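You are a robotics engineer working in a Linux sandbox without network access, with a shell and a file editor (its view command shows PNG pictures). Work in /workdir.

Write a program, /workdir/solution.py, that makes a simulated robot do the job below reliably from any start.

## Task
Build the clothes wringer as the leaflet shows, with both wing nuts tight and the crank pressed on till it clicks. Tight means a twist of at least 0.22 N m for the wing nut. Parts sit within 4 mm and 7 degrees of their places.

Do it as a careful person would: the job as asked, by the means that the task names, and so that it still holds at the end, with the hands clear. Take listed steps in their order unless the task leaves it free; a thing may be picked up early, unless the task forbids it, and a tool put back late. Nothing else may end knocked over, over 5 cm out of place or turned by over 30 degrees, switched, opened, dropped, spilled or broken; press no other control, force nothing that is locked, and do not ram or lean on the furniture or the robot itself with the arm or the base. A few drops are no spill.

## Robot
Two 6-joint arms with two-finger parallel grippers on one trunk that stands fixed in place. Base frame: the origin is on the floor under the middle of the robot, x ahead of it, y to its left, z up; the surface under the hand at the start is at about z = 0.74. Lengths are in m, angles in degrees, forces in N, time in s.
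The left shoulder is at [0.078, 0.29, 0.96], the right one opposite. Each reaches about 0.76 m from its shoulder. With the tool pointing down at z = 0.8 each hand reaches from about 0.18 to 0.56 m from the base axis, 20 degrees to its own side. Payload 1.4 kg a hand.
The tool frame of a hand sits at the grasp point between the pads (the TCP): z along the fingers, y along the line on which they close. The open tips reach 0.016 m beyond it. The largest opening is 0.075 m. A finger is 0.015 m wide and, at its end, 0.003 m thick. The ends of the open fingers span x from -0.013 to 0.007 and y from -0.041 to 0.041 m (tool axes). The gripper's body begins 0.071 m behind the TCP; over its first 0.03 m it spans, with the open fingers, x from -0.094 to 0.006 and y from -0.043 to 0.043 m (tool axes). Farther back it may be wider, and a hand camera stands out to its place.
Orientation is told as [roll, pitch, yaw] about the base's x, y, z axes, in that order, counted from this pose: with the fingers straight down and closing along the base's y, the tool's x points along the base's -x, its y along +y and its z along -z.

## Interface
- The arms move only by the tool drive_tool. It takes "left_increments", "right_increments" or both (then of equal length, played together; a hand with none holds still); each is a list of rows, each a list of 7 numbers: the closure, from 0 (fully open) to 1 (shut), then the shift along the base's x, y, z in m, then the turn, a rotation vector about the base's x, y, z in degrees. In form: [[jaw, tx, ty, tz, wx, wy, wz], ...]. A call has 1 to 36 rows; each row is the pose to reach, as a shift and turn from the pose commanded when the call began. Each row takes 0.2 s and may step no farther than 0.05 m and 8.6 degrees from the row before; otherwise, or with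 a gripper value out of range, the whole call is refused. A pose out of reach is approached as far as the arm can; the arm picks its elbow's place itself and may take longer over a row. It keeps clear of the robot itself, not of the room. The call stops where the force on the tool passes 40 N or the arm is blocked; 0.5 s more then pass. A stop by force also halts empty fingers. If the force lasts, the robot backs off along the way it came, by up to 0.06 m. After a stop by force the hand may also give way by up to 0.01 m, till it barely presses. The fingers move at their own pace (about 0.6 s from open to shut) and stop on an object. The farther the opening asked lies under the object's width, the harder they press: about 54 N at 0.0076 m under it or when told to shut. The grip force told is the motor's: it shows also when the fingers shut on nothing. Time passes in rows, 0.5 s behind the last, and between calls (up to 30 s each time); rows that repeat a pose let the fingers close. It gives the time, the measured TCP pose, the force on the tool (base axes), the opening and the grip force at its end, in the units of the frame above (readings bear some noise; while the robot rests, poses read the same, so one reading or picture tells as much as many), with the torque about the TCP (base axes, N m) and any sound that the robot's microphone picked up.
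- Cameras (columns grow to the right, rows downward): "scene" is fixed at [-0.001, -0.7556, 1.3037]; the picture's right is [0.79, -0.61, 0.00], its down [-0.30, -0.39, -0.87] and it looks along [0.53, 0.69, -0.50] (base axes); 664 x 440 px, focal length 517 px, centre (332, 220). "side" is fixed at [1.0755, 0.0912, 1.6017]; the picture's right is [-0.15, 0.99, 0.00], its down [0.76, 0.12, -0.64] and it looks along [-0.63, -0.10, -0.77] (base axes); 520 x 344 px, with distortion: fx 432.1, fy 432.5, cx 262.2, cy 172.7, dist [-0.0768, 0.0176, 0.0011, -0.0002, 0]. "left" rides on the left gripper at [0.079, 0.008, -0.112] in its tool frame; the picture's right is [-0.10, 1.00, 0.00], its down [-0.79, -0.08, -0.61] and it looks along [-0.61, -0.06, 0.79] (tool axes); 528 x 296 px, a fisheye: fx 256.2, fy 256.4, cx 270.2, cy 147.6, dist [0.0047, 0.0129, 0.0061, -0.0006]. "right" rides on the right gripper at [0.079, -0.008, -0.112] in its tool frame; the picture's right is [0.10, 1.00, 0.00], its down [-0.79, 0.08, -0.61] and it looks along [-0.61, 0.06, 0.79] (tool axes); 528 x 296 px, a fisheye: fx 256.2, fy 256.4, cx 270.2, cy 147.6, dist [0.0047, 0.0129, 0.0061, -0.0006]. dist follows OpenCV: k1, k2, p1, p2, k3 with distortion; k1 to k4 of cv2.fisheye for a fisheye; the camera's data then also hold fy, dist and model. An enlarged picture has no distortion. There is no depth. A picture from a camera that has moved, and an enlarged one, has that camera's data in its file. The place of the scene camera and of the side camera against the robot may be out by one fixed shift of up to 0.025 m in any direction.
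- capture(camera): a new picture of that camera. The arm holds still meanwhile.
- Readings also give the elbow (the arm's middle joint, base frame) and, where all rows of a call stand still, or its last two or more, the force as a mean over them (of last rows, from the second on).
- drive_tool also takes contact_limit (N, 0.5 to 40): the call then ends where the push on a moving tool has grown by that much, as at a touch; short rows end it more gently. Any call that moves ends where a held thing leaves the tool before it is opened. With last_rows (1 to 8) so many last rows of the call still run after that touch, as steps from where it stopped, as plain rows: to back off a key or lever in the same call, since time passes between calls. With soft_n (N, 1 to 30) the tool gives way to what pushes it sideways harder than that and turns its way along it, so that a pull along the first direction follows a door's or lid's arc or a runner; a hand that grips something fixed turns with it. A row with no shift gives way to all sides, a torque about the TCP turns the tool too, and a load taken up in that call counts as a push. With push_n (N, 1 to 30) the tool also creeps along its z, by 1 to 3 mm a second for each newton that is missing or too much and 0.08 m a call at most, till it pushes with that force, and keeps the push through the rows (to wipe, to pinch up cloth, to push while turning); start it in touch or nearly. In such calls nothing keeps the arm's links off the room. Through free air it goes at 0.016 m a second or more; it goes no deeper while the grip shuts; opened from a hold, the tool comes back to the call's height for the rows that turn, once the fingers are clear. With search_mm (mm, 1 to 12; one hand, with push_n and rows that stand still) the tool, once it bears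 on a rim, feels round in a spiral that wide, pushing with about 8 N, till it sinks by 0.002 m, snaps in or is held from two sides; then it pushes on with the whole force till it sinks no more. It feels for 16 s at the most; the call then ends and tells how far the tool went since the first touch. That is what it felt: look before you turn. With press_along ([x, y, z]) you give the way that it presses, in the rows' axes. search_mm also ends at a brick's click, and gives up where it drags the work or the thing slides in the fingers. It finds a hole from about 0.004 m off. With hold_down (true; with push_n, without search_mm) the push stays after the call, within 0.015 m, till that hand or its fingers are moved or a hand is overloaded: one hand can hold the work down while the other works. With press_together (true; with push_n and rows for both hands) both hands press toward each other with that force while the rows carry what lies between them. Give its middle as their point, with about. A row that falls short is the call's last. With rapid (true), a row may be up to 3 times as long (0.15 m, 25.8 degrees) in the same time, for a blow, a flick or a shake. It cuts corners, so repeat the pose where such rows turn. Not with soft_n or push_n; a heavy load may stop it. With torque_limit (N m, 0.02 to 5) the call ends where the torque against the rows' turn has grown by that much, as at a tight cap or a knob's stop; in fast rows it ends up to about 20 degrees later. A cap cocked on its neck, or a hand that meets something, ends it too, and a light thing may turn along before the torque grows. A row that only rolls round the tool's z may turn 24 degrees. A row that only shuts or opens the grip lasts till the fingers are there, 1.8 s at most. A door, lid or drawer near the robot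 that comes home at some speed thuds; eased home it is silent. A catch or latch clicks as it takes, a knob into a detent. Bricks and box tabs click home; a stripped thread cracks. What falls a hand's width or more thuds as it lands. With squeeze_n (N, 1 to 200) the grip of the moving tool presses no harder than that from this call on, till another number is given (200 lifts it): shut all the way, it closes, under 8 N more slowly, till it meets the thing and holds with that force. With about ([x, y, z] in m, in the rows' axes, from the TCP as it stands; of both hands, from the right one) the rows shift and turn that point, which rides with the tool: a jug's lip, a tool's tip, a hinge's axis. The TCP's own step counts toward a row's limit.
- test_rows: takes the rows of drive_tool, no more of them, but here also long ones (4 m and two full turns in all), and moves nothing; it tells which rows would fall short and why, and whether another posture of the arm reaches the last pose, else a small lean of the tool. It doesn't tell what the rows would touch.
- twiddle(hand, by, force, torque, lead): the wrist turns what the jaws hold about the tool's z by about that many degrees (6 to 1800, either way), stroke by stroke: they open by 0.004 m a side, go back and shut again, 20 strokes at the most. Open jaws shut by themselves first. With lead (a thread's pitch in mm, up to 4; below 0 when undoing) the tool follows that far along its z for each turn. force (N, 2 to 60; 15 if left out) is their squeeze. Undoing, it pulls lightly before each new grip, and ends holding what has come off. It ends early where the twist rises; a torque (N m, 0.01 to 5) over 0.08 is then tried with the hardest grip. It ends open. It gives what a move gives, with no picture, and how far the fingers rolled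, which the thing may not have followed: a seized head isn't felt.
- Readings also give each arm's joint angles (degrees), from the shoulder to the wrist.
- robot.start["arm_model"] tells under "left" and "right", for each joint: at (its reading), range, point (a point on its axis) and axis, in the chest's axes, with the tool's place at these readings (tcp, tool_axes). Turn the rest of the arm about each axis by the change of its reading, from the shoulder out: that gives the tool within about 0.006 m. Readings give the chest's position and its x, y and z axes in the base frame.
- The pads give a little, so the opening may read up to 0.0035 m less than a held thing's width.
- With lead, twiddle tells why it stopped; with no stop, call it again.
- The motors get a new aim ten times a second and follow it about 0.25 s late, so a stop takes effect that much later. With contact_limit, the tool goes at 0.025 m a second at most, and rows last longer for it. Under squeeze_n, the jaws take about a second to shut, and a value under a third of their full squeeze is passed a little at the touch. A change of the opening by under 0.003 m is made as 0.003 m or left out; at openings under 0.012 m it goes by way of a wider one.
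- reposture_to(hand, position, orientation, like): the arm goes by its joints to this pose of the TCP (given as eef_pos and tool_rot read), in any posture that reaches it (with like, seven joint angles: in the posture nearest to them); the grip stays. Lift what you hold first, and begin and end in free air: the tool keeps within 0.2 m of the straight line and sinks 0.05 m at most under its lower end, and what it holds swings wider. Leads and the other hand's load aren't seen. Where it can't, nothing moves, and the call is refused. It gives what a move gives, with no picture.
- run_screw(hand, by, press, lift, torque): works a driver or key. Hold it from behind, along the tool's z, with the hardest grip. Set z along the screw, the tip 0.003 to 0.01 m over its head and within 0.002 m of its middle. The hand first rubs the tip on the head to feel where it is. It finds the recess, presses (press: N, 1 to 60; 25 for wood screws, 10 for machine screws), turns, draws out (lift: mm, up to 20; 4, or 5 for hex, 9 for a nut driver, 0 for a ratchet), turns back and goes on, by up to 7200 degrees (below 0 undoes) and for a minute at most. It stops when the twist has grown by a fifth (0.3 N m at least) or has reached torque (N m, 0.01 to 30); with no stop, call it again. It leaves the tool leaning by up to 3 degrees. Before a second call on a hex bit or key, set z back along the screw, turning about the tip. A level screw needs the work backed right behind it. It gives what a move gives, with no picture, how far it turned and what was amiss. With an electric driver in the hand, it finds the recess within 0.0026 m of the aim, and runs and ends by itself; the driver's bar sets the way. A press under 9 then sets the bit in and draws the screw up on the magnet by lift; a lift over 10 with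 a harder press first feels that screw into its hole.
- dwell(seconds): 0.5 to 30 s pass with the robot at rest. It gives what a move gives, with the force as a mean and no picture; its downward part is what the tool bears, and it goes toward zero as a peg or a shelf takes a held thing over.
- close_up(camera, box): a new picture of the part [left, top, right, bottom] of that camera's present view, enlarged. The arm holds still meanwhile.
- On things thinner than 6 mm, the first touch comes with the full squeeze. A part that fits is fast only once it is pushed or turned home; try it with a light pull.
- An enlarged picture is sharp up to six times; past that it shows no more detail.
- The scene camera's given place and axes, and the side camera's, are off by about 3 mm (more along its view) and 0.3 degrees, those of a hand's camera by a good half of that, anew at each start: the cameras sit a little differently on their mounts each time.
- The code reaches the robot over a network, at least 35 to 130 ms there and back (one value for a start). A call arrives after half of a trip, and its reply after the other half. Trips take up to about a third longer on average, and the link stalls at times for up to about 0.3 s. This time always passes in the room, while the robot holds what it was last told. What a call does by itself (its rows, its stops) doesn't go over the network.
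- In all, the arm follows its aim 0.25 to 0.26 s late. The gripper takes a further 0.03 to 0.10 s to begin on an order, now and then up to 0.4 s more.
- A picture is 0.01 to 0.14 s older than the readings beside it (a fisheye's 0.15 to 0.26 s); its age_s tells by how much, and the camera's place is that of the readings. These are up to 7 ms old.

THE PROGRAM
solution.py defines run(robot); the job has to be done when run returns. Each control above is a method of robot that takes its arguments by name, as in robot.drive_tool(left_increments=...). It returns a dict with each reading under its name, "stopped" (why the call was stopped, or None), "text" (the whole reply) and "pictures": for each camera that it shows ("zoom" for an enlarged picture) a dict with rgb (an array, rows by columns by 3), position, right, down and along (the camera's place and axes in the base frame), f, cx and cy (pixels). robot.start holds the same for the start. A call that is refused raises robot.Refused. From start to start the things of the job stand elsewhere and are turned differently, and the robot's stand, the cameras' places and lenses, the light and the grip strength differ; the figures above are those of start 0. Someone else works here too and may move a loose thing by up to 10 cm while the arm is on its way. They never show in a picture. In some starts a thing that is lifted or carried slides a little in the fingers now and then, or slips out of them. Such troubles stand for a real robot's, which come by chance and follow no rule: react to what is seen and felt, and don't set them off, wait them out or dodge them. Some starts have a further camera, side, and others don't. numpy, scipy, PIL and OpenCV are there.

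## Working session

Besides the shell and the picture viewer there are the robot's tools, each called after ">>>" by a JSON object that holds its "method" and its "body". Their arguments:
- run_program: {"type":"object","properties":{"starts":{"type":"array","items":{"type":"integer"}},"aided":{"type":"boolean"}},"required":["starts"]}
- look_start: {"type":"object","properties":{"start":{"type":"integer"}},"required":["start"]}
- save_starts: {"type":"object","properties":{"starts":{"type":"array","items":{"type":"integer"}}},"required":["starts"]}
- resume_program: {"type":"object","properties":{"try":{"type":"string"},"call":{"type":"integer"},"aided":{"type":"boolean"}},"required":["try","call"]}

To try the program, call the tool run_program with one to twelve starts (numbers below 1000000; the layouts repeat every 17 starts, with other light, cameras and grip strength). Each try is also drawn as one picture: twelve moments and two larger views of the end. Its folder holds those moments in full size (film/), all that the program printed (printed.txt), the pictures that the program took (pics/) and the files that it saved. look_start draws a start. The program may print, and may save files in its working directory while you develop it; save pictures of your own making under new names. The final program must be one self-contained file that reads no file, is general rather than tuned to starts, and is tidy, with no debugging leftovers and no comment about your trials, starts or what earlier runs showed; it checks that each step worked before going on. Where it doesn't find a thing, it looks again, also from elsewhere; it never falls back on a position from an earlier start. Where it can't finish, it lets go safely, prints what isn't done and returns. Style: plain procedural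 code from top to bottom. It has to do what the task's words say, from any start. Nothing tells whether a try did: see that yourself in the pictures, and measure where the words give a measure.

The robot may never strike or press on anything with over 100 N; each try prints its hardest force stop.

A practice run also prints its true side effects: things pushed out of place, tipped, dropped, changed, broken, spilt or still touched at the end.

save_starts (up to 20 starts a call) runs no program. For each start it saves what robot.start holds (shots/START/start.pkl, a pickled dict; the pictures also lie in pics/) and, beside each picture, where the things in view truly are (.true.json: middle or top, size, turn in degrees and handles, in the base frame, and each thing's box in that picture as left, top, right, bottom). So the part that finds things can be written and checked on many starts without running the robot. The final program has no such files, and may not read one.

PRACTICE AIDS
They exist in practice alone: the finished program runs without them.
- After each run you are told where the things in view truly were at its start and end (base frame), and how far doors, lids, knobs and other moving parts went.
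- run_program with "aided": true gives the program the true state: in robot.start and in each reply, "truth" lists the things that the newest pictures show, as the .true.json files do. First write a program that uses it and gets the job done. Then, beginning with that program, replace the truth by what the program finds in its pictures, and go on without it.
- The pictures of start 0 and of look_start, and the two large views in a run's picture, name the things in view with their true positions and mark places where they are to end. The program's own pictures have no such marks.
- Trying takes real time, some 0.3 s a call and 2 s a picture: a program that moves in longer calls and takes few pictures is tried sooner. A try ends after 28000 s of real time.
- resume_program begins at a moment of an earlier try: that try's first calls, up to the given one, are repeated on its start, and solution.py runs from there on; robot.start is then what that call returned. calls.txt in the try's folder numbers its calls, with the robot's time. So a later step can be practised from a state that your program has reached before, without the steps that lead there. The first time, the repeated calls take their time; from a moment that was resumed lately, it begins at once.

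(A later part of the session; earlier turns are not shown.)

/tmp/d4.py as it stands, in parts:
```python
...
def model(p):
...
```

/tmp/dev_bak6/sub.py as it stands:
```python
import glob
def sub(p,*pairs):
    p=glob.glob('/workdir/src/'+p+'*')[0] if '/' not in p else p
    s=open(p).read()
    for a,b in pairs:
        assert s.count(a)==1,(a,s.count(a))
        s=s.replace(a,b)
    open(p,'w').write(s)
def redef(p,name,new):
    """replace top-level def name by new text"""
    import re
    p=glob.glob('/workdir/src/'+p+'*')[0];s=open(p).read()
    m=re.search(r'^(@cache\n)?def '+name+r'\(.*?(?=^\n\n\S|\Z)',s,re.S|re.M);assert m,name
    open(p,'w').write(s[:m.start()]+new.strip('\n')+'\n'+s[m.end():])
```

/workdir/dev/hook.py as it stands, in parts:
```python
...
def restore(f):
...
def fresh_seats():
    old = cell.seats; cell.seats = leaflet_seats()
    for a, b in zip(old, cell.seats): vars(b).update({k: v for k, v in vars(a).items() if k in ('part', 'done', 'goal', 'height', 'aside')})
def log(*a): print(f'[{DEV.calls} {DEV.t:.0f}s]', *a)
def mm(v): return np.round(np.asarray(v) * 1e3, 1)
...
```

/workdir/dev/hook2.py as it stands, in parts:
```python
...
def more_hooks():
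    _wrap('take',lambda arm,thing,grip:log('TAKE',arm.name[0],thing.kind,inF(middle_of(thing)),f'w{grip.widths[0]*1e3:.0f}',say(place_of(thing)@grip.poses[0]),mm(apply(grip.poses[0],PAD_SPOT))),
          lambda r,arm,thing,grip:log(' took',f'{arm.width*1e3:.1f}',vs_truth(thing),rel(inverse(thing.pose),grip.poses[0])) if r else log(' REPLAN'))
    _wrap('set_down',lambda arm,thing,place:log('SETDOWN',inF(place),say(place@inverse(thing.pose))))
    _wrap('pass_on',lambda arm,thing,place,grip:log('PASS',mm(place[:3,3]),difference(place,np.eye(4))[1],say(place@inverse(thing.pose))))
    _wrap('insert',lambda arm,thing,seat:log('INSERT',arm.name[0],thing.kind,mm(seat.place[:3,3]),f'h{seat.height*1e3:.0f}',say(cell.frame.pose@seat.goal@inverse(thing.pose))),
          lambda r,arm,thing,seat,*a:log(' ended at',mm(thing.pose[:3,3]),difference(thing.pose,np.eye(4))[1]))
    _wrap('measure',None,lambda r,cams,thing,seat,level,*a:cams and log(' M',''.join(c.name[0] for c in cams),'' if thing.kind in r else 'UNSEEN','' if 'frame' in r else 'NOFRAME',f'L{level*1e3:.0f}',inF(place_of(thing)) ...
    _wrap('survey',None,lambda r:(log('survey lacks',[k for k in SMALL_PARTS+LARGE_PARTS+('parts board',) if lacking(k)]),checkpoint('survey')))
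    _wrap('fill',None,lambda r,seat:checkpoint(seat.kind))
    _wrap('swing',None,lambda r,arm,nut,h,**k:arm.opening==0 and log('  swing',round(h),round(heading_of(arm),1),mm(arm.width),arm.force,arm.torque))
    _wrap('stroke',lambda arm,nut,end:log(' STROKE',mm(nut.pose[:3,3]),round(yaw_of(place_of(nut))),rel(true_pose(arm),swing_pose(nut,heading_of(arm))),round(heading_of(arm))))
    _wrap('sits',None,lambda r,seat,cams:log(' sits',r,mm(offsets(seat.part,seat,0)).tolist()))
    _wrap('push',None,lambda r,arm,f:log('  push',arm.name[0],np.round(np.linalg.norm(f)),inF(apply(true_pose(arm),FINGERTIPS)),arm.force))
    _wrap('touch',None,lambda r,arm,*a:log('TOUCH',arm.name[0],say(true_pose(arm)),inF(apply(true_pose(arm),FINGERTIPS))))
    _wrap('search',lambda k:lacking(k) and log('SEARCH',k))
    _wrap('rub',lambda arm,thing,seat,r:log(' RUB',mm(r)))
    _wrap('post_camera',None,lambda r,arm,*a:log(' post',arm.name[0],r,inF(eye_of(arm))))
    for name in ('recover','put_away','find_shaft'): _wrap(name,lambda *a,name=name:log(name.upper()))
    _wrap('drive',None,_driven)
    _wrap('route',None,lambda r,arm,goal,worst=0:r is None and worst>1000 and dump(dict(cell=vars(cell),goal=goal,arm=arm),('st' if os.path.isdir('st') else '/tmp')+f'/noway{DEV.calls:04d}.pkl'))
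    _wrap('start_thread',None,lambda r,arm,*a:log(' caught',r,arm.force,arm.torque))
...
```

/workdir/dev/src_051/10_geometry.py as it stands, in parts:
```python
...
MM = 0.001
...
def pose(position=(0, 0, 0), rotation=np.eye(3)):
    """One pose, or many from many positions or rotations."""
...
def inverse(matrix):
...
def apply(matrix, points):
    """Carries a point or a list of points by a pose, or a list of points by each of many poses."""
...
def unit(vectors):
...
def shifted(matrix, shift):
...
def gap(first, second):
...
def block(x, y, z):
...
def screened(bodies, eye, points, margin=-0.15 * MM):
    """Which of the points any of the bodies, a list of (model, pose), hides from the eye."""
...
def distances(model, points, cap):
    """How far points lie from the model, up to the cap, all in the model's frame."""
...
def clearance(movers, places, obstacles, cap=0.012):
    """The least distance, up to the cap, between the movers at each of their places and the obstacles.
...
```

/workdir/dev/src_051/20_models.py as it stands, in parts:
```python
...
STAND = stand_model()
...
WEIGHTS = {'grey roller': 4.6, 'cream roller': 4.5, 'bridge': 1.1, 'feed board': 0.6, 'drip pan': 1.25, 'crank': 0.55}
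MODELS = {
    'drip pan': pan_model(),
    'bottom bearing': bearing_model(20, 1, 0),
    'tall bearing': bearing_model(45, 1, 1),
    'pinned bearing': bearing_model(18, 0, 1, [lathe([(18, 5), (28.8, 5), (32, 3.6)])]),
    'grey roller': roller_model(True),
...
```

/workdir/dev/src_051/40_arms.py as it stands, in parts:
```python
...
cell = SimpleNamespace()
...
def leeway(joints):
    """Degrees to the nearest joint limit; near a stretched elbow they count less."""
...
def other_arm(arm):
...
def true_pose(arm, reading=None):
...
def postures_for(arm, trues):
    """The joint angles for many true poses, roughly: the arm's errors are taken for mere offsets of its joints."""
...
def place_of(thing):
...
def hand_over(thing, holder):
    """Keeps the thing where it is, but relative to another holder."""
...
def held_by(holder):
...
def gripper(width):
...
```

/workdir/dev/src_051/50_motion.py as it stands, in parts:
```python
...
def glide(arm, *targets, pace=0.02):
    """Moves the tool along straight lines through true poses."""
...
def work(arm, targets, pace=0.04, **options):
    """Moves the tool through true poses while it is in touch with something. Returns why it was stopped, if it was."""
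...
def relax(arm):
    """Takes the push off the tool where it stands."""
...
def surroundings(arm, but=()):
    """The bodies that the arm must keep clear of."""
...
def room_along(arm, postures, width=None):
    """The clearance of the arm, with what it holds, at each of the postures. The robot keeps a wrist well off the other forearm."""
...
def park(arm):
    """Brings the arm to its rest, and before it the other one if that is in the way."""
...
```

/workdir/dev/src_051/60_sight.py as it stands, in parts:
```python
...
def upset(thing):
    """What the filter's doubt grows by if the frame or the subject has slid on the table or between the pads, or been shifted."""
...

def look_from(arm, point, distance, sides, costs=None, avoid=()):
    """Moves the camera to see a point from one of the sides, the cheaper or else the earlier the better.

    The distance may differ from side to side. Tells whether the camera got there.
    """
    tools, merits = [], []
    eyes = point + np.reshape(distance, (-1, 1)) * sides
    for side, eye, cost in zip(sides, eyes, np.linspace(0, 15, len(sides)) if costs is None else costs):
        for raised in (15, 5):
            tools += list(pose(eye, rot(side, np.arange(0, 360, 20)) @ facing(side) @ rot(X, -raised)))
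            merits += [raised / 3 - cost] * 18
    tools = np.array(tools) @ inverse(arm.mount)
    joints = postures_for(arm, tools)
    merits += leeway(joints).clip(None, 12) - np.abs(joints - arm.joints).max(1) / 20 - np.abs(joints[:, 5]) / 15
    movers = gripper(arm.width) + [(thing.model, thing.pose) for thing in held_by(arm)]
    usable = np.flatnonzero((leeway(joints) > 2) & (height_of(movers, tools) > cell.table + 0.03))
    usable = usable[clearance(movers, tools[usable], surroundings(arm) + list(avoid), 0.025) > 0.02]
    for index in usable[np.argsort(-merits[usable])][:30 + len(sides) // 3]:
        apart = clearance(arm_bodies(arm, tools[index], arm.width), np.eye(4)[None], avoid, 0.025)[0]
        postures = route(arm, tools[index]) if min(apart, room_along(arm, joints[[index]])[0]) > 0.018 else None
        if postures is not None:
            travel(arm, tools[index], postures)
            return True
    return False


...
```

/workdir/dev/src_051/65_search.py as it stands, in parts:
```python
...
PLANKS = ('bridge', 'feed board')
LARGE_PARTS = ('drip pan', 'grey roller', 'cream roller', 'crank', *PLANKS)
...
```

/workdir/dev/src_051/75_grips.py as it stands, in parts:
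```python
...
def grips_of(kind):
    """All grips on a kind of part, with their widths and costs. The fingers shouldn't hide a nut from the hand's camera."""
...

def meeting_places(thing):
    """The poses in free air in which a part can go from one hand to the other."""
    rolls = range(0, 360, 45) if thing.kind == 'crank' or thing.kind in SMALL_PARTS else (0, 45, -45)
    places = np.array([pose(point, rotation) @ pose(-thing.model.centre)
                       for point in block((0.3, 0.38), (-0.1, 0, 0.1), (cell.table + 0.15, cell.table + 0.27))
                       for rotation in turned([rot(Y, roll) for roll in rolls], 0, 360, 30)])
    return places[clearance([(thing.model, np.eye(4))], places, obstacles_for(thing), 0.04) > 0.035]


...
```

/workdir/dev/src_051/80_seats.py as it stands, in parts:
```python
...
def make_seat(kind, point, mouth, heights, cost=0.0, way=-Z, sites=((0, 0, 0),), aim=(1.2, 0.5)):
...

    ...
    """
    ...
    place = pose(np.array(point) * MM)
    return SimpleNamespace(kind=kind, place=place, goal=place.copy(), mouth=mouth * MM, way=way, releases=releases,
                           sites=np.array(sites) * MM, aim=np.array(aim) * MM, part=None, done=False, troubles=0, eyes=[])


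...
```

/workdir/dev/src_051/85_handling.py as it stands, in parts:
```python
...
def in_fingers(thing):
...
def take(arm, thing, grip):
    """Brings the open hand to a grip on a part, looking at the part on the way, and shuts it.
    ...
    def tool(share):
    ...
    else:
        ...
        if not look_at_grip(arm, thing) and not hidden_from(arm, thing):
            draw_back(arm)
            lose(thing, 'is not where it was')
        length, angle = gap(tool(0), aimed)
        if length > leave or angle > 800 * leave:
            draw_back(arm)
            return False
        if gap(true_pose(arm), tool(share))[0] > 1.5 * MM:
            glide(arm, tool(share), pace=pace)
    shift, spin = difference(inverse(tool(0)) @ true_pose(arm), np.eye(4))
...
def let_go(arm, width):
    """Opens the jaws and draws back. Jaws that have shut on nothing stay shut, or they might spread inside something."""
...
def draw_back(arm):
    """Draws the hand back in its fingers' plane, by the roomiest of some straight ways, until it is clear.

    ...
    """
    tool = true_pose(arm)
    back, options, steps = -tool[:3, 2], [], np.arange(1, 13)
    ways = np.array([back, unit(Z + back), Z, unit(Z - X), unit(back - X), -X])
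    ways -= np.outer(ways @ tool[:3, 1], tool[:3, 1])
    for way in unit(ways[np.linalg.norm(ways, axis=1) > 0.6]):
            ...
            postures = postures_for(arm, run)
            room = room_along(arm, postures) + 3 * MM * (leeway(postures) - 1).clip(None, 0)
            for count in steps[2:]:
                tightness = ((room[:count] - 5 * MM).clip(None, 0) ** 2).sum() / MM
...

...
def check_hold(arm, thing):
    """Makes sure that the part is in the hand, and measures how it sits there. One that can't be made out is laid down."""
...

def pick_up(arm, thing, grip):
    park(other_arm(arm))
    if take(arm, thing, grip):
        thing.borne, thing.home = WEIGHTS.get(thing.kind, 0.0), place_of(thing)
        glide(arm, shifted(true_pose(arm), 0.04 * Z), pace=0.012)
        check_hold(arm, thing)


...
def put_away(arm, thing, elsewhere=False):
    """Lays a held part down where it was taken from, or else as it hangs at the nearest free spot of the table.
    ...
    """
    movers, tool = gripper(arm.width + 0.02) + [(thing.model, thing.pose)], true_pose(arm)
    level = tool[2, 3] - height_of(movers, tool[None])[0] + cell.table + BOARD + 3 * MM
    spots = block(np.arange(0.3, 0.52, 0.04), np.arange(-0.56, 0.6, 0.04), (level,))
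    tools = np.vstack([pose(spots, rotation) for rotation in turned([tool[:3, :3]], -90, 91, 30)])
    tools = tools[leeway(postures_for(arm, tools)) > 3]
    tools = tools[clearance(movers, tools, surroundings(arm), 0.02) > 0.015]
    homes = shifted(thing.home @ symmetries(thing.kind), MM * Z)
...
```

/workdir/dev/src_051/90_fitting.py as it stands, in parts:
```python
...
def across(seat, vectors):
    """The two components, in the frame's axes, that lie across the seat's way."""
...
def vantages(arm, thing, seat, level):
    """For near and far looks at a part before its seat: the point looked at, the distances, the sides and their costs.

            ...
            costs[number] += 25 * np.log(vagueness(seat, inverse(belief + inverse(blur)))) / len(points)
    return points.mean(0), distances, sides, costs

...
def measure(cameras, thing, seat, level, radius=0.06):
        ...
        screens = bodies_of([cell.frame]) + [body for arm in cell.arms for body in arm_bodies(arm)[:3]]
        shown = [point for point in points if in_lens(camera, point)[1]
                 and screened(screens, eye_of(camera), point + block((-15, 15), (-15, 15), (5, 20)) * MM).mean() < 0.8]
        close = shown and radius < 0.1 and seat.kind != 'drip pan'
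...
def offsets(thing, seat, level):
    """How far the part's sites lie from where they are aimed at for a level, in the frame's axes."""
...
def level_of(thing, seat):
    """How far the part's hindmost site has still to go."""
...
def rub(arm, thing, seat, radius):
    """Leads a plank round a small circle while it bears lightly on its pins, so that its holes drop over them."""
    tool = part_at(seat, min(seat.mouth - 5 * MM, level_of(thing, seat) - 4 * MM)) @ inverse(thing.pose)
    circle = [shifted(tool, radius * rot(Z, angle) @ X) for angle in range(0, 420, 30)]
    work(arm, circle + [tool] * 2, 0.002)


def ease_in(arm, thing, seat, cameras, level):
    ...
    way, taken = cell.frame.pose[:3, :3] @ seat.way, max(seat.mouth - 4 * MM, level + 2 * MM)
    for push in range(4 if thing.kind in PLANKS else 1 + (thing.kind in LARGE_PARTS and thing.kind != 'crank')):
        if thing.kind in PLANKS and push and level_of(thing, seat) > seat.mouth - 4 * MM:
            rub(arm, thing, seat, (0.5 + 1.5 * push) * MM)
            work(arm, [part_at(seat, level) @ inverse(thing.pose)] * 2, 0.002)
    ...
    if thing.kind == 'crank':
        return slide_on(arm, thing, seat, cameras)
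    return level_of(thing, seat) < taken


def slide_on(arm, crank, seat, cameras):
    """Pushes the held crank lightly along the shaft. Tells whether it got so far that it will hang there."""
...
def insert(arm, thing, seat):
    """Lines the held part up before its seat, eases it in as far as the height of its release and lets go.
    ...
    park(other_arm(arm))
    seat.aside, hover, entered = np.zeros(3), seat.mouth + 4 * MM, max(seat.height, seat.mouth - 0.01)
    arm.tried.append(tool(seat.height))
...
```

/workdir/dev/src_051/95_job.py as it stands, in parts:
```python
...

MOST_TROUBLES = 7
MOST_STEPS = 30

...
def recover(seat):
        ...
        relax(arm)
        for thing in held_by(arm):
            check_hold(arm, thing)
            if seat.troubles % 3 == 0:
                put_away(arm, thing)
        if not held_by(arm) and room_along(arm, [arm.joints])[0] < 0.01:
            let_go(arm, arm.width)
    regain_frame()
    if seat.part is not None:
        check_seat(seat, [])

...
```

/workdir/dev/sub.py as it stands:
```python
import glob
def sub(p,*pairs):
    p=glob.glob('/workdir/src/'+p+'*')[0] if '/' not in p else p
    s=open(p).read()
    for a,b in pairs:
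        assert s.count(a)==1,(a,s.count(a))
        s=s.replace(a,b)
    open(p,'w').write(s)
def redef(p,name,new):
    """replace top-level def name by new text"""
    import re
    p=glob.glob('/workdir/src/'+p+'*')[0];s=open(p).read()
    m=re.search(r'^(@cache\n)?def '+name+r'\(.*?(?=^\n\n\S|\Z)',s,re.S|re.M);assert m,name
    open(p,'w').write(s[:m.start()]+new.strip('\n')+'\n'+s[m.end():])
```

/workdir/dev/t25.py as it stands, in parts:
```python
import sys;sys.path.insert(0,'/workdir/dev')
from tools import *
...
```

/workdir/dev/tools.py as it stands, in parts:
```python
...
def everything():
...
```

```bash
cd /workdir; rm -rf runs/049_*/ov runs/050_*/ov; python3 - <<'E'
import sys; sys.path.insert(0,'/workdir/dev')
from sub import *
redef('60','in_lens','''
def in_lens(arm, points, tools=None):
    """Where the hand's fisheye shows points, as the hand stands or at true poses, and how far within its picture that is."""
    local = apply(inverse((true_pose(arm) if tools is None else tools) @ arm.mount), points)
    angles = np.arctan2(np.linalg.norm(local[..., :2], axis=-1), local[..., 2])
    pixels = (arm.lens['cx'], arm.lens['cy']) + arm.lens['f'] * angles[..., None] * unit(local[..., :2])
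    return pixels, np.minimum(pixels, arm.lens['rgb'].shape[1::-1] - pixels).min(-1)
''')
sub('60',('''def look_from(arm, point, distance, sides, costs=None, avoid=()):
    """Moves the camera to see a point from one of the sides, the cheaper or else the earlier the better.

    The distance may differ from side to side. Tells whether the camera got there.
    """
    tools, merits = [], []
    eyes = point + np.reshape(distance, (-1, 1)) * sides
''','''def look_from(arm, points, distance, sides, costs=None, avoid=()):
    """Moves the camera to see one or more points from one of the sides, the cheaper or else the earlier the better.

    The distance may differ from side to side. Tells whether the camera got there.
    """
    points, tools, merits = np.atleast_2d(points), [], []
    eyes = points.mean(0) + np.reshape(distance, (-1, 1)) * sides
'''),
('''    movers = gripper(arm.width) + [(thing.model, thing.pose) for thing in held_by(arm)]
    usable =''','''    movers = gripper(arm.width) + [(thing.model, thing.pose) for thing in held_by(arm)]
    if len(points) > 1:
        masked = screened(movers[:3], arm.mount[:3, 3], apply(inverse(tools), points).reshape(-1, 3), -4 * MM)
        merits -= 15 * (masked.reshape(len(tools), -1) | (in_lens(arm, points, tools)[1] < 25)).sum(1)
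    usable ='''))
sub('90',("if in_lens(camera, point)[1]\n","if in_lens(camera, point)[1] > 0\n"),
("the point looked at, the distances","the points looked at, the distances"),
("    return points.mean(0), distances, sides, costs","    return points, distances, sides, costs"),
('''    work(arm, circle + [tool] * 2, 0.002)
''','''    work(arm, circle + [tool] * 2, 0.002)
    cell.doubt += upset(thing) / 36
'''),
('''so that its holes drop over them."""''','''so that its holes drop over them.

    It may turn between the pads meanwhile.
    """'''),
('''    for push in range(4 if thing.kind in PLANKS else 1 + (thing.kind in LARGE_PARTS and thing.kind != 'crank')):
''','''    for push in range({'feed board': 4, 'bridge': 3, 'crank': 1}.get(thing.kind, 1 + (thing.kind in LARGE_PARTS))):
'''),
("rub(arm, thing, seat, (0.5 + 1.5 * push) * MM)","rub(arm, thing, seat, (2 if thing.kind == 'bridge' else 0.5 + 1.5 * push) * MM)"),
('''        return slide_on(arm, thing, seat, cameras)
    return level_of(thing, seat) < taken
''','''        return slide_on(arm, thing, seat, cameras)
    astray = thing.kind in PLANKS and (np.abs(across(seat, offsets(thing, seat, level)) + across(seat, seat.aside)) > 3.3 * seat.aim).any()
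    return level_of(thing, seat) < taken and not astray
'''))
E
grep -n "def hidden" -A22 src/10_geometry.py; grep -n "^def unit" -A4 src/10_geometry.py; grep -n "^def apply" -A8 src/10_geometry.py; grep -n "^def finger_model" -A32 src/20_models.py
```

```text
145:def hidden(model, eye, points, margin=-0.15 * MM):
146-    """Which of the points the model, grown by the margin, hides from the eye, all in the model's frame."""
147-    result = np.zeros(len(points), bool)
148-    rays = eye - points
149-    lengths = (rays * rays).sum(1)
150-    for planes, middle, radius in zip(model.solids, model.middles, model.radii + margin):
151-        share = np.clip(((middle - points) * rays).sum(1) / lengths, 0, 1)
152-        near = np.flatnonzero(~result & (((points + share[:, None] * rays - middle) ** 2).sum(1) < radius ** 2))
153-        if len(near):
154-            height = points[near] @ planes[:, :3].T + planes[:, 3] - margin
155-            slope = rays[near] @ planes[:, :3].T + 1e-12
156-            crossing = -height / slope
157-            result[near] = np.where(slope < 0, crossing, 0).max(1).clip(0) < np.where(slope > 0, crossing, 1).min(1)
158-    return result
159-
160-
161-def screened(bodies, eye, points, margin=-0.15 * MM):
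162-    """Which of the points any of the bodies, a list of (model, pose), hides from the eye."""
163-    result = np.zeros(len(points), bool)
164-    for model, place in bodies:
165-        back = inverse(place)
166-        result[~result] = hidden(model, apply(back, eye), apply(back, points[~result]), margin)
167-    return result
47:def unit(vectors):
48-    return vectors / (np.linalg.norm(vectors, axis=-1, keepdims=True) + 1e-12)
49-
50-
51-def shifted(matrix, shift):
41:def apply(matrix, points):
42-    """Carries a point or a list of points by a pose, or a list of points by each of many poses."""
43-    shift = matrix[:3, 3] if matrix.ndim == 2 else matrix[:, None, :3, 3]
44-    return np.asarray(points) @ np.swapaxes(matrix[..., :3, :3], -1, -2) + shift
45-
46-
47-def unit(vectors):
48-    return vectors / (np.linalg.norm(vectors, axis=-1, keepdims=True) + 1e-12)
49-
106:def finger_model(side):
107-    """In tool axes, with the pad's face at y = 0."""
108-    sections = [(16, 6.5, -0.3, 0, 1.9), (4, 6.8, -10.6, 0, 4.3), (-10, 7.2, -23.7, 0.6, 6.3),
109-                (-25, 7.6, -37, 1.4, 11.1), (-40, 8, -48.2, 2.2, 17.2), (-52, 8.4, -69.1, 2.8, 22.1),
110-                (-62, 8.6, -93.7, 3.3, 22.5), (-71, 8.6, -93.7, 3.3, 22.5)]
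111-    rings = [block((front, back), (side * inner, side * outer), (z,)) for z, front, back, inner, outer in sections]
112-    return make_model([np.vstack(pair) for pair in zip(rings, rings[1:])], 1.2)
113-
114-
115-def hand_model():
116-    """The gripper behind its fingers, in tool axes."""
117-    return make_model([block((-92, 7), (-44, 44), (-88, -65)), lathe([(-195, 30), (-88, 30)], (-44, 0), sides=10),
118-                       block((-100, -70), (-17, 17), (-122, -88))], 2.5)
119-
120-
121-def camera_model():
122-    """A hand's camera on its stalk, in tool axes."""
123-    return make_model([block((-16, 70), (-12, 12), (-126, -114)),
124-                       prism([(63, -121), (83, -105.5), (98, -125), (78, -140.5)], -21, 21, axis=1)], 2.5)
125-
126-
127-def stand_model():
128-    """The robot's platform, its mast and the feet of its arms in the base frame, with the berth that the arms give them."""
129-    feet = [lathe([(865, 62), (1030, 58)], (65, y), sides=8) for y in (300, -300)]
130-    return make_model([block((-100, 168), (-470, 470), (770, 865)), block((-100, 10), (-50, 50), (865, 1500)), *feet], 8)
131-
132-
133-FRAME = frame_model()
134-FINGERS = {side: finger_model(side) for side in (1, -1)}
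135-HAND = hand_model()
136-CAMERA = camera_model()
137-STAND = stand_model()
138-WRIST = make_model([block((-40, 38), (-38, 38), (-38, 110)), block((-104, -40), (-36, 36), (25, 112))], 5)
```

```bash
cd /workdir; python3 - <<'E'
import sys; sys.path.insert(0,'/workdir/dev')
from sub import *
sub('60',(".reshape(-1, 3), -4 * MM)",".reshape(-1, 3), 4 * MM)"))
sub('90',("across(seat, offsets(thing, seat, level)) + across(seat, seat.aside))","across(seat, offsets(thing, seat, level) + seat.aside))"))
sub('85',('''    draw_back(arm)
    if room_along(arm, [arm.joints])[0] < 4 * MM:
        draw_back(arm)
''','''    draw_back(arm)
    if finger_room(arm) < 4 * MM:
        draw_back(arm)


def finger_room(arm):
    return clearance(gripper(arm.width)[:2], true_pose(arm)[None], surroundings(arm))[0]
'''),
('''    back, options, steps = -tool[:3, 2], [], np.arange(1, 13)
    ways = np.array([back, unit(Z + back), Z, unit(Z - X), unit(back - X), -X])
''','''    back, side, options, steps = -tool[:3, 2], tool[:3, 0], [], np.arange(1, 13)
    ways = unit(np.array([back, Z + back, Z, Z - X, back - X, -X, back + side, back - side]))
'''),
('''            room = room_along(arm, postures) + 3 * MM * (leeway(postures) - 1).clip(None, 0)
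''','''            room = np.minimum(room_along(arm, postures), 4 * clearance(gripper(arm.width), run, [(STAND, np.eye(4))]))
            room += 3 * MM * (leeway(postures) - 1).clip(None, 0)
'''),
('''def pick_up(arm, thing, grip):
    park(other_arm(arm))
    if take(arm, thing, grip):
        thing.borne, thing.home = WEIGHTS.get(thing.kind, 0.0), place_of(thing)
        glide(arm, shifted(true_pose(arm), 0.04 * Z), pace=0.012)
        check_hold(arm, thing)
''','''def pull_free(arm, thing, shift):
    """Draws a held part off what it lies on or in. One that is stuck there is let go."""
    start = true_pose(arm)
    try:
        glide(arm, shifted(start, shift), pace=0.012)
    finally:
        if in_fingers(thing) and gap(true_pose(arm), start)[0] < np.linalg.norm(shift) / 2:
            relax(arm)
            hand_over(thing, None)
            let_go(arm, thing.width)
    if thing.holder is None:
        raise RuntimeError(f'the {thing.kind} is stuck')
    check_hold(arm, thing)


def pick_up(arm, thing, grip):
    park(other_arm(arm))
    if take(arm, thing, grip):
        thing.borne, thing.home = WEIGHTS.get(thing.kind, 0.0), place_of(thing)
        pull_free(arm, thing, 0.04 * Z)
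'''))
E
grep -n "crank" runs/049_start72/out.txt | grep -v " fit " | cut -c1-150; grep -v " fit " runs/049_start72/out.txt | awk '/INSERT r crank/{p=1} p' | cut -c1-140 | head -50
```

```text
1649:[1105 2043s] TAKE r crank [-180.5 -237.8   21.3] w21 tilt39 yaw2 [  0.  -40.  -54.5]
1657:[1119 2073s] TAKE l crank [-159.4  180.8  148.1] w21 tilt31 yaw-121 [0. 4. 0.]
1665:[1136 2104s] TAKE r crank [-162.9  182.2  149.1] w21 tilt79 yaw79 [  0.  -40.  -54.5]
1671:[1150 2126s] INSERT r crank [   1.7 -168.    88.9] h6 tilt68 yaw46
1756:crank: the crank sits amiss
1764:[1196 2228s] TAKE r crank [   3.5 -198.6   53.4] w21 tilt39 yaw75 [  0.  -28.  -54.5]
1769:crank: the right arm fell short of its goal
1773:[1212 2254s] INSERT r crank [   0.7 -168.    88.9] h6 tilt37 yaw41
1856:[1273 2349s] == CK crank wall 5872 cpu 729
[1150 2126s] INSERT r crank [   1.7 -168.    88.9] h6 tilt68 yaw46
[1154 2136s]  M r   L41 [  -1.9 -209.    90.5] [ 1.1 -1.5  1.9] v [0.8]  F [-2.  0.  1.]
[1155 2146s]  post l True [-197.     9.9  150.9]
[1156 2146s]  M l   L41 [  -1.  -207.8   89.9] [ 1.2 -1.5  1.9] v [0.8]  F [-2.  1.  1.]
[1157 2146s]  M l   L41 [  -0.8 -206.2   90.2] [ 0.9 -1.5  1.5] v [0.7]  F [-2.  1.  1.]
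[1158 2149s]  settle r [ 0.1 -0.1 -1.6] [0.3 0.1 0.1]
[1160 2149s]  M rl   L27 [   1.5 -194.9   88.1] [0.3 0.1 0.2] v [0.6]  F [ 2. -1. -2.]
[1163 2153s]  M rl   L13 [   1.9 -185.6   89.1] [ 0.2 -0.  -0.3] v [0.5]  F [-0. -3. -3.]
[1166 2156s]  M rl   L6 [   0.3 -175.5   89.8] [ 0.1 -0.2  0.7] v [0.5]  F [ 1. -1. -3.]
[1169 2159s]  M rl   L6 [  -0.5 -172.4   90.1] [ 0.3 -0.1  1.3] v [0.5]  F [ 1. -1. -3.]
[1174 2165s]  M rl   L5 [   4.8 -182.9   85.4] [ 9.8 12.9 13. ] v [0.8]  F 
[1174 2165s]  sits False [[-0.1, -15.7, -0.1]]
[1176 2178s]  post r True [ -54.9 -359.3  140.9]
[1178 2178s]  M r   L5 [   4.9 -185.1   85.8] [12.6 11.  15.3] v [0.6]  F 
[1178 2178s]  sits False [[-0.7, -18.2, 1.1]]
[1179 2183s]  post r True [ -58.4 -356.1  136.2]
[1181 2183s]  M r   L5 [   5.2 -184.2   85.6] [12.2 11.6 15.1] v [0.7]  F 
[1181 2183s]  sits False [[-0.3, -17.3, 0.8]]
[1184 2199s]  post l True [-239.   -77.9  225.1]
[1186 2199s]  M l   L5 [  -1.1 -181.5   88.4] [4.6 0.9 3.2] v [1.3]  F 
[1186 2199s]  sits False [[-3.4, -13.6, 0.9]]
crank: the crank sits amiss
[1186 2199s] RECOVER
[1190 2214s] FIND_SHAFT
[1196 2228s] TAKE r crank [   3.5 -198.6   53.4] w21 tilt39 yaw75 [  0.  -28.  -54.5]
[1205 2245s]  took 20.8  [ 0.  -0.8 -0.1] [-0.5  0.  -0.3]
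crank: the right arm fell short of its goal
[1207 2248s] RECOVER
[1212 2254s] INSERT r crank [   0.7 -168.    88.9] h6 tilt37 yaw41
[1216 2263s]  M r   L41 [   1.  -205.    92.4] [-0.5 -0.2  1. ] v [1.4]  F [-0. -0.  0.]
[1217 2272s]  post l True [-192.8   13.7  149.3]
[1218 2272s]  M l   L41 [   0.5 -205.5   90. ] [-0.4 -0.2  0.8] v [1.]  F [0. 0. 0.]
[1219 2272s]  M l   L41 [   1.1 -205.1   90.2] [-0.6 -0.   0.6] v [0.8]  F [0. 0. 0.]
[1220 2276s]  settle r [-0.8  0.7 -2.6] [0.1 0.6 0.1]
[1222 2276s]  M rl   L27 [   0.8 -195.4   86.1] [0.1 0.6 0. ] v [0.7]  F [ 2. -2. -2.]
[1223 2279s]  settle r [-0.6  0.  -1.4] [0.2 0.4 0.1]
[1225 2279s]  M rl   L27 [   0.7 -195.2   87.5] [0.2 0.4 0. ] v [0.7]  F [ 3. -1. -1.]
[1226 2283s]  settle r [-0.1 -0.5  0.5] [ 0.2  0.1 -0.1]
[1228 2283s]  M rl   L27 [   0.6 -194.8   89.8] [ 0.3  0.  -0.1] v [0.7]  F [ 3. -1. -2.]
[1229 2286s]  settle r [-0.4  0.7 -0.2] [-0.1 -0.2  0.2]
[1231 2286s]  M rl   L27 [   0.5 -194.8   88.4] [-0.2 -0.1  0.2] v [0.6]  F [ 3. -2. -2.]
[1234 2290s]  M rl   L13 [  -0.4 -183.4   89.9] [-0.2 -0.2 -0. ] v [0.6]  F [ 2. -2. -2.]
[1237 2292s]  M rl   L6 [  -1.4 -175.7   89.4] [-0.   0.   0.7] v [0.6]  F [ 1. -1. -2.]
[1240 2295s]  M rl   L6 [  -1.7 -172.6   89.5] [-0.   0.   1.1] v [0.6]  F [ 2. -1. -2.]
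[1245 2300s]  M rl   L5 [  -1.  -173.9   88.6] [1.9 0.7 0.5] v [0.8]  F 
[1245 2300s]  sits True [[-1.6, -6.0, 0.3]]
[1245 2300s]  ended at [  -1.  -173.9   88.6] [1.9  0.66 0.46]
[1249 2313s]  settle l [1.7 0.1 1.3] [ 0.  -0.  -0.2]
[1251 2316s]  settle l [-0.7 -0.7 -0.2] [ 0.3 -0.2  0.1]
[1253 2318s] TOUCH l tilt80 yaw-79 [ -0.5 135.9  49. ]
```

```bash
cd /workdir; python3 - <<'E'
import sys; sys.path.insert(0,'/workdir/dev')
from sub import *
redef('85','pull_free','''
def guiding_seat(thing):
    """The seat in whose guides a part is, if there is one."""
    for seat in cell.seats:
        if seat.kind == thing.kind:
            offset = offsets(thing, seat, 0).mean(0)
            if np.linalg.norm(across(seat, offset)) < 0.02 and abs(offset @ seat.way) < seat.mouth:
                return seat
    return None


def pull_free(arm, thing):
    """Draws a held part some way out of the guides in which it is. If it is stuck there, the hand lets go of it."""
    seat, start = guiding_seat(thing), true_pose(arm)
    if seat is not None:
        work(arm, [shifted(start, -0.025 * cell.frame.pose[:3, :3] @ seat.way)] * 2, 0.006)
        relax(arm)
        if in_fingers(thing) and gap(true_pose(arm), start)[0] < 0.01:
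            hand_over(thing, None)
            let_go(arm, thing.width)
            raise RuntimeError(f'the {thing.kind} is stuck in its guides')
''')
sub('85',('''        pull_free(arm, thing, 0.04 * Z)
''','''        if guiding_seat(thing) is None:
            glide(arm, shifted(true_pose(arm), 0.04 * Z), pace=0.012)
        pull_free(arm, thing)
        check_hold(arm, thing)
'''),
('''    movers, tool = gripper(arm.width + 0.02) + [(thing.model, thing.pose)], true_pose(arm)
''','''    pull_free(arm, thing)
    movers, tool = gripper(arm.width + 0.02) + [(thing.model, thing.pose)], true_pose(arm)
'''),
('''    tools = tools[leeway(postures_for(arm, tools)) > 3]
''','''    tools = tools[(leeway(postures_for(arm, tools)) > 3) & ((tools @ thing.pose)[:, 0] @ (*thing.model.centre, 1) > near_limit())]
'''))
sub('80',("goal=place.copy(), mouth=mouth * MM, way=way, releases=releases,\n                           sites=np.array(sites) * MM, aim=np.array(aim) * MM, part=None,",
"goal=place.copy(), mouth=mouth * MM, way=way, releases=releases, aside=np.zeros(3),\n                           sites=np.array(sites) * MM, aim=np.array(aim) * MM, part=None,"))
sub('75',('''def meeting_places(thing):
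    """The poses in free air in which a part can go from one hand to the other."""
''','''def near_limit():
    """How near to the robot a part may be handled: no nearer than the parts are laid out, for there the table ends."""
    return cell.frame.pose[0, 3] - 0.24


def meeting_places(thing):
    """The poses in free air in which a part can go from one hand to the other."""
'''),
("block((0.3, 0.38), (-0.1, 0, 0.1),","block(max(0.3, near_limit()) + np.array([0, 0.08]), (-0.1, 0, 0.1),"))
sub('95',('''        for thing in held_by(arm):
            check_hold(arm, thing)
            if seat.troubles % 3 == 0:
                put_away(arm, thing)
        if not held_by(arm) and room_along(arm, [arm.joints])[0] < 0.01:
            let_go(arm, arm.width)
''','''        for thing in held_by(arm):
            check_hold(arm, thing)
            if seat.troubles % 3 == 0:
                put_away(arm, thing)
            else:
                pull_free(arm, thing)
        if not held_by(arm) and finger_room(arm) < 0.01 and seat.troubles % 4:
            let_go(arm, arm.width)
'''),("MOST_TROUBLES = 7\nMOST_STEPS = 30","MOST_TROUBLES = 11\nMOST_STEPS = 40"))
sub('90',("    seat.aside, hover, entered = np.zeros(3), seat.mouth + 4 * MM,","    seat.aside, hover, entered = np.zeros(3), seat.mouth + 4 * MM,"))
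E
sed -i "s/vars(a).items() if k in ('part', 'done', 'goal', 'height', 'aside')})/vars(a).items() if k in ('part', 'done', 'goal', 'height', 'aside')})/" dev/hook.py
sed -i "s/for name in ('recover','put_away','find_shaft')/for name in ('recover','put_away','find_shaft','let_go_')/" dev/hook2.py
grep -v " fit " runs/052_start92/out.txt | awk -F'[][ ]' '($2>=945 && $2<=1000)' | cut -c1-150;  awk -F'[][ ]' '($2>=955 && $2<=962)' runs/052_start92/out.txt | cut -c1-150; python3 dev/ov.py 052_start92 3 0.8 955-961
```

```text
[945 1836s] TAKE l feed board [-57.5 376.9  22.9] w46 tilt51 yaw-0 [0. 0. 7.]
[954 1848s]  took 45.3  [ 0.   0.2 -0.9] [-0.1  0.   0. ]
[956 1850s] PASS [296.9  -1.8 886.6] [-11.78  43.95  28.43] tilt63 yaw-91
[960 1858s] PUT_AWAY
[963 1871s] RECOVER
[967 1877s] SEARCH feed board
[972 1898s] TAKE r feed board [ -63.8 -428.9   20.6] w46 tilt20 yaw-1 [0. 0. 7.]
[980 1909s]  took 45.2  [0.  0.2 0.8] [-0.1  0.   0. ]
[982 1911s] PASS [296.9   1.8 886.7] [ 57.99 -15.54 140.  ] tilt48 yaw122
[984 1920s] TAKE l feed board [-302.7   43.1  153.5] w10 tilt70 yaw-98 [  13. -131.    5.]
[992 1932s]  took 9.3  [-0.9 -0.7  0. ] [0.  0.  0.2]
[998 1942s] PASS [376.5   0.  886.7] [ 68.88  -0.   166.3 ] tilt66 yaw-64
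[1000 1947s] TAKE r feed board [-226.3   38.4  153.6] w10 tilt70 yaw67 [ 13. 131.   5.]
[956 1850s]  fit l feed board 0.67 n121 x4 e30 [1.8 1.  0.5] [ 0.  -0.3  0.1]
[956 1850s] PASS [296.9  -1.8 886.6] [-11.78  43.95  28.43] tilt63 yaw-91
[958 1858s]  fit l feed board 0.45 n117 x19 e-3 [-4.1 -1.2 -5.1] [-1.9  0.  -0.3]
[958 1858s]  fit l feed board 0.34 n100 x10 e-11 BOLD [ 1.2 -1.  -3.4] [ 8.4  5.5 -9.9]
[959 1858s]  fit l feed board 0.35 n112 x7 e-10 [ 2.9 -3.9 -4.9] [  8.5   7.3 -16.2]
[959 1858s]  fit l feed board 0.54 n112 x15 e9 BOLD [ 6.7 -6.3  8.3] [  2.5   3.6 -13.7]
[960 1858s]  fit l feed board 0.30 n98 x19 e-18 [ 1.8 -0.2 -4.4] [  8.    5.4 -10.1]
[960 1858s]  fit l feed board 0.30 n133 x10 e-20 BOLD [  5.1 -13.6  -6. ] [  6.7   5.6 -10.9]
[960 1858s] PUT_AWAY
```

View /workdir/v/s.png

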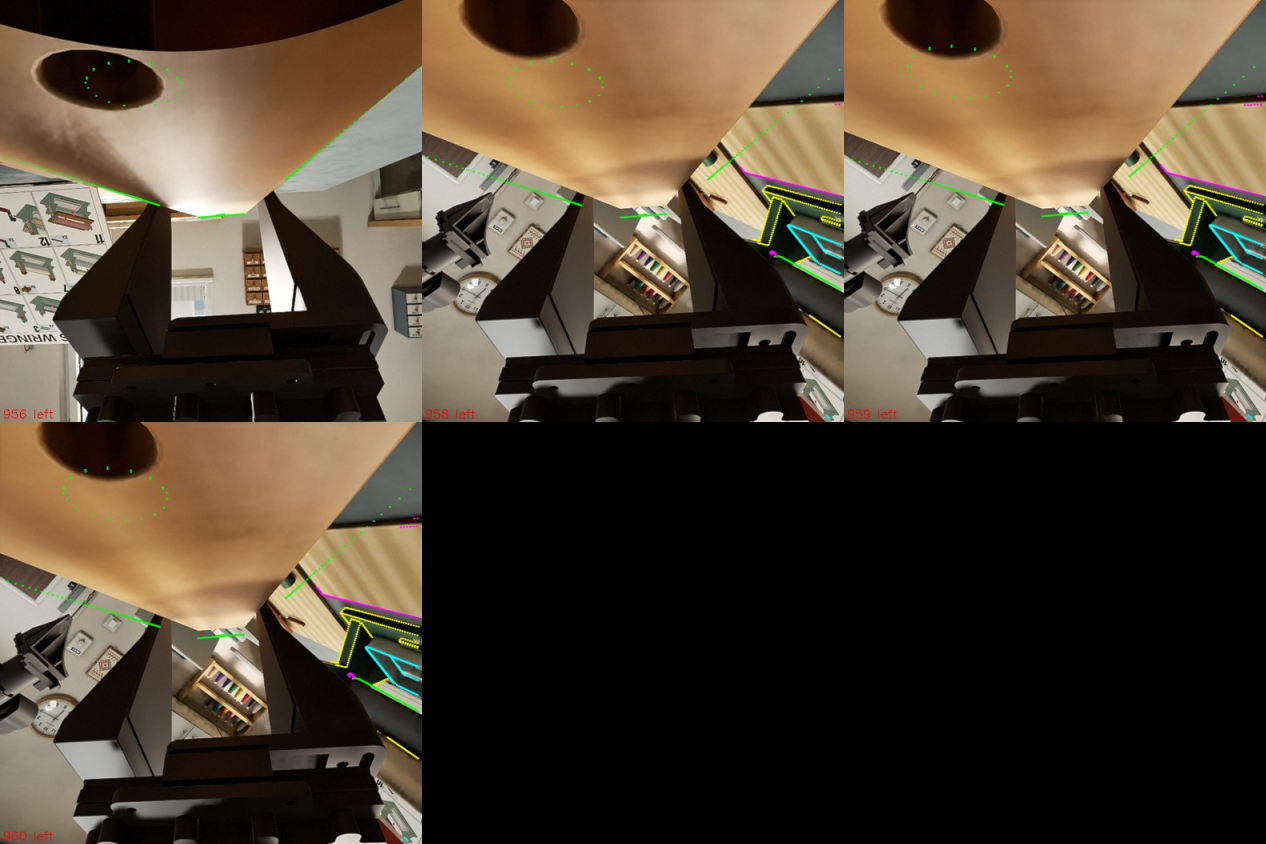

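```bash
cd /workdir; cat > /tmp/a.py <<'E'
import sys,re;sys.path.insert(0,'/workdir/dev')
from tools import *
g=everything();globals().update(g)
for r in ('049_start81','052_start75','052_start79','052_start92'):
    L=open(f'/workdir/runs/{r}/out.txt').read().split('\n')
    for i,l in enumerate(L):
        if re.match('(feed|bridge).*not seen in the hand',l):
            j=max(k for k in range(i) if 'PUT_AWAY' in L[k]);n=int(L[j][1:].split()[0])
            print(r,n,[x[:110] for x in L[:j] if 'TAKE' in x][-1]);print('\n'.join(x[:120] for x in L[j-7:j]))
            try:
                d=restore(f'/workdir/runs/{r}/st/{n-2:04d}.pkl')
                for arm in cell.arms:
                    for t in held_by(arm): print('lens distance',mm(distances(t.model,apply(inverse(t.pose),arm.mount[:3,3])[None],.2)))
            except Exception as e: print(e)
d=restore('/workdir/ck/0.pkl')
for k in ('feed board','bridge','grey roller','drip pan','crank'):
    G=grips_of(k);D=distances(MODELS[k],apply(G.poses,[cell.arms[0].mount[:3,3]*(1,0,1)])[:,0],.2)
    print(k,len(D),np.histogram(D*1e3,[0,15,20,25,30,35,40,50,60,300])[0])
E
python3 /tmp/a.py
```

```text
049_start81 986 [971 1782s] TAKE r feed board [ -52.6 -434.5   24.2] w46 tilt50 yaw2 [ 0. 30.  7.]
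[981 1803s] PASS [296.5 100.  886.1] [ 0. 45.  0.] tilt60 yaw120
[984 1814s]  fit r feed board 0.48 n104 x15 e2 [ 0.8 -0.2 -4.4] [-0.8  1.2 -0. ]
[984 1814s]  fit r feed board 0.50 n104 x7 e7 BOLD [ 1.1 -4.8 -4.2] [-0.7  2.2 -0. ]
[985 1814s]  fit r feed board 0.45 n89 x8 e-0 [-0.8  1.6  0.8] [-13.8   3.    2.6]
[985 1814s]  fit r feed board 0.00 n0 x0 e-0 BOLD [-3.2  0.4  0.7] [-3.3 -1.5 11.9]
[986 1814s]  fit r feed board 0.26 n91 x66 e-37 [-2.4  1.5 10.2] [-9.   1.   9.5]
[986 1814s]  fit r feed board 0.28 n98 x157 e-66 BOLD [-4.2  0.1 17.4] [-9.1 -0.3 10.5]
lens distance [12.9]
052_start75 908 [894 1643s] TAKE r feed board [ -66.  -428.2   22.4] w46 tilt50 yaw-0 [0. 0. 7.]
[904 1662s] PASS [296.9   1.8 887. ] [ 57.99 -15.54 140.  ] tilt63 yaw91
[906 1671s]  fit r feed board 0.54 n92 x40 e-3 [-6.4  2.  -0.3] [-0.6  0.5 -2.2]
[906 1671s]  fit r feed board 0.30 n130 x49 e-32 BOLD [ 3.8 14.7  3. ] [-9.9  6.  12.6]
[907 1671s]  fit r feed board 0.37 n111 x5 e-7 [ 4.9  1.5 -2. ] [-7.   4.6 16.7]
[907 1671s]  fit r feed board 0.19 n117 x11 e-30 BOLD [ 3.6 11.   2.3] [-0.9  3.7 12. ]
[908 1671s]  fit r feed board 0.33 n108 x27 e-19 [-0.9  3.3  4.4] [-10.8   7.4  12.4]
[908 1671s]  fit r feed board 0.44 n127 x6 e0 BOLD [-0.8  7.  -3.3] [ 2.1  3.9 -0.3]
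lens distance [12.1]
052_start79 523 [510 890s] TAKE r bridge [ -58.4 -347.4   23.3] w56 tilt30 yaw2 [ 0. 30.  9.]
[519 908s]  took 55.3  [ 0.  -3.1  2.5] [-0.7  0.   0. ]
[521 910s]  fit r bridge 0.49 n178 x127 e-30 [ 1.9 -5.2 11.2] [ 0.1 -0.9 -0.1]
[521 910s]  fit r bridge 0.36 n176 x49 e-26 BOLD [ 1.9 -5.7 10.8] [ 0.5 -1.7 -0.8]
[522 910s]  fit r bridge 0.31 n120 x54 e-31 [14.8 -6.8 30.2] [ 0.2 16.5 -5.5]
[522 910s]  fit r bridge 0.24 n112 x37 e-32 BOLD [19.3 -3.3 35.5] [-4.2 16.  -9.5]
[523 910s]  fit r bridge 0.40 n149 x55 e-22 [ 5.7 -8.  16.1] [ 2.1 -9.  -4.4]
[523 910s]  fit r bridge 0.36 n71 x9 e-7 BOLD [14.9 -6.3 22. ] [-0.8 14.  -4.7]
lens distance [64.3]
052_start92 960 [945 1836s] TAKE l feed board [-57.5 376.9  22.9] w46 tilt51 yaw-0 [0. 0. 7.]
[956 1850s] PASS [296.9  -1.8 886.6] [-11.78  43.95  28.43] tilt63 yaw-91
[958 1858s]  fit l feed board 0.45 n117 x19 e-3 [-4.1 -1.2 -5.1] [-1.9  0.  -0.3]
[958 1858s]  fit l feed board 0.34 n100 x10 e-11 BOLD [ 1.2 -1.  -3.4] [ 8.4  5.5 -9.9]
[959 1858s]  fit l feed board 0.35 n112 x7 e-10 [ 2.9 -3.9 -4.9] [  8.5   7.3 -16.2]
[959 1858s]  fit l feed board 0.54 n112 x15 e9 BOLD [ 6.7 -6.3  8.3] [  2.5   3.6 -13.7]
[960 1858s]  fit l feed board 0.30 n98 x19 e-18 [ 1.8 -0.2 -4.4] [  8.    5.4 -10.1]
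[960 1858s]  fit l feed board 0.30 n133 x10 e-20 BOLD [  5.1 -13.6  -6. ] [  6.7   5.6 -10.9]
lens distance [11.7]
feed board 1688 [  12    0    0   32   32   48   20   84 1460]
bridge 1636 [  12    0   28   28   30   26   40   72 1400]
grey roller 2376 [  48  120  144    0   96  112  176   48 1632]
drip pan 388 [  4   4   8   0   0  20   8  28 316]
crank 1478 [   0    0    0    0    0    1    9   23 1445]
```

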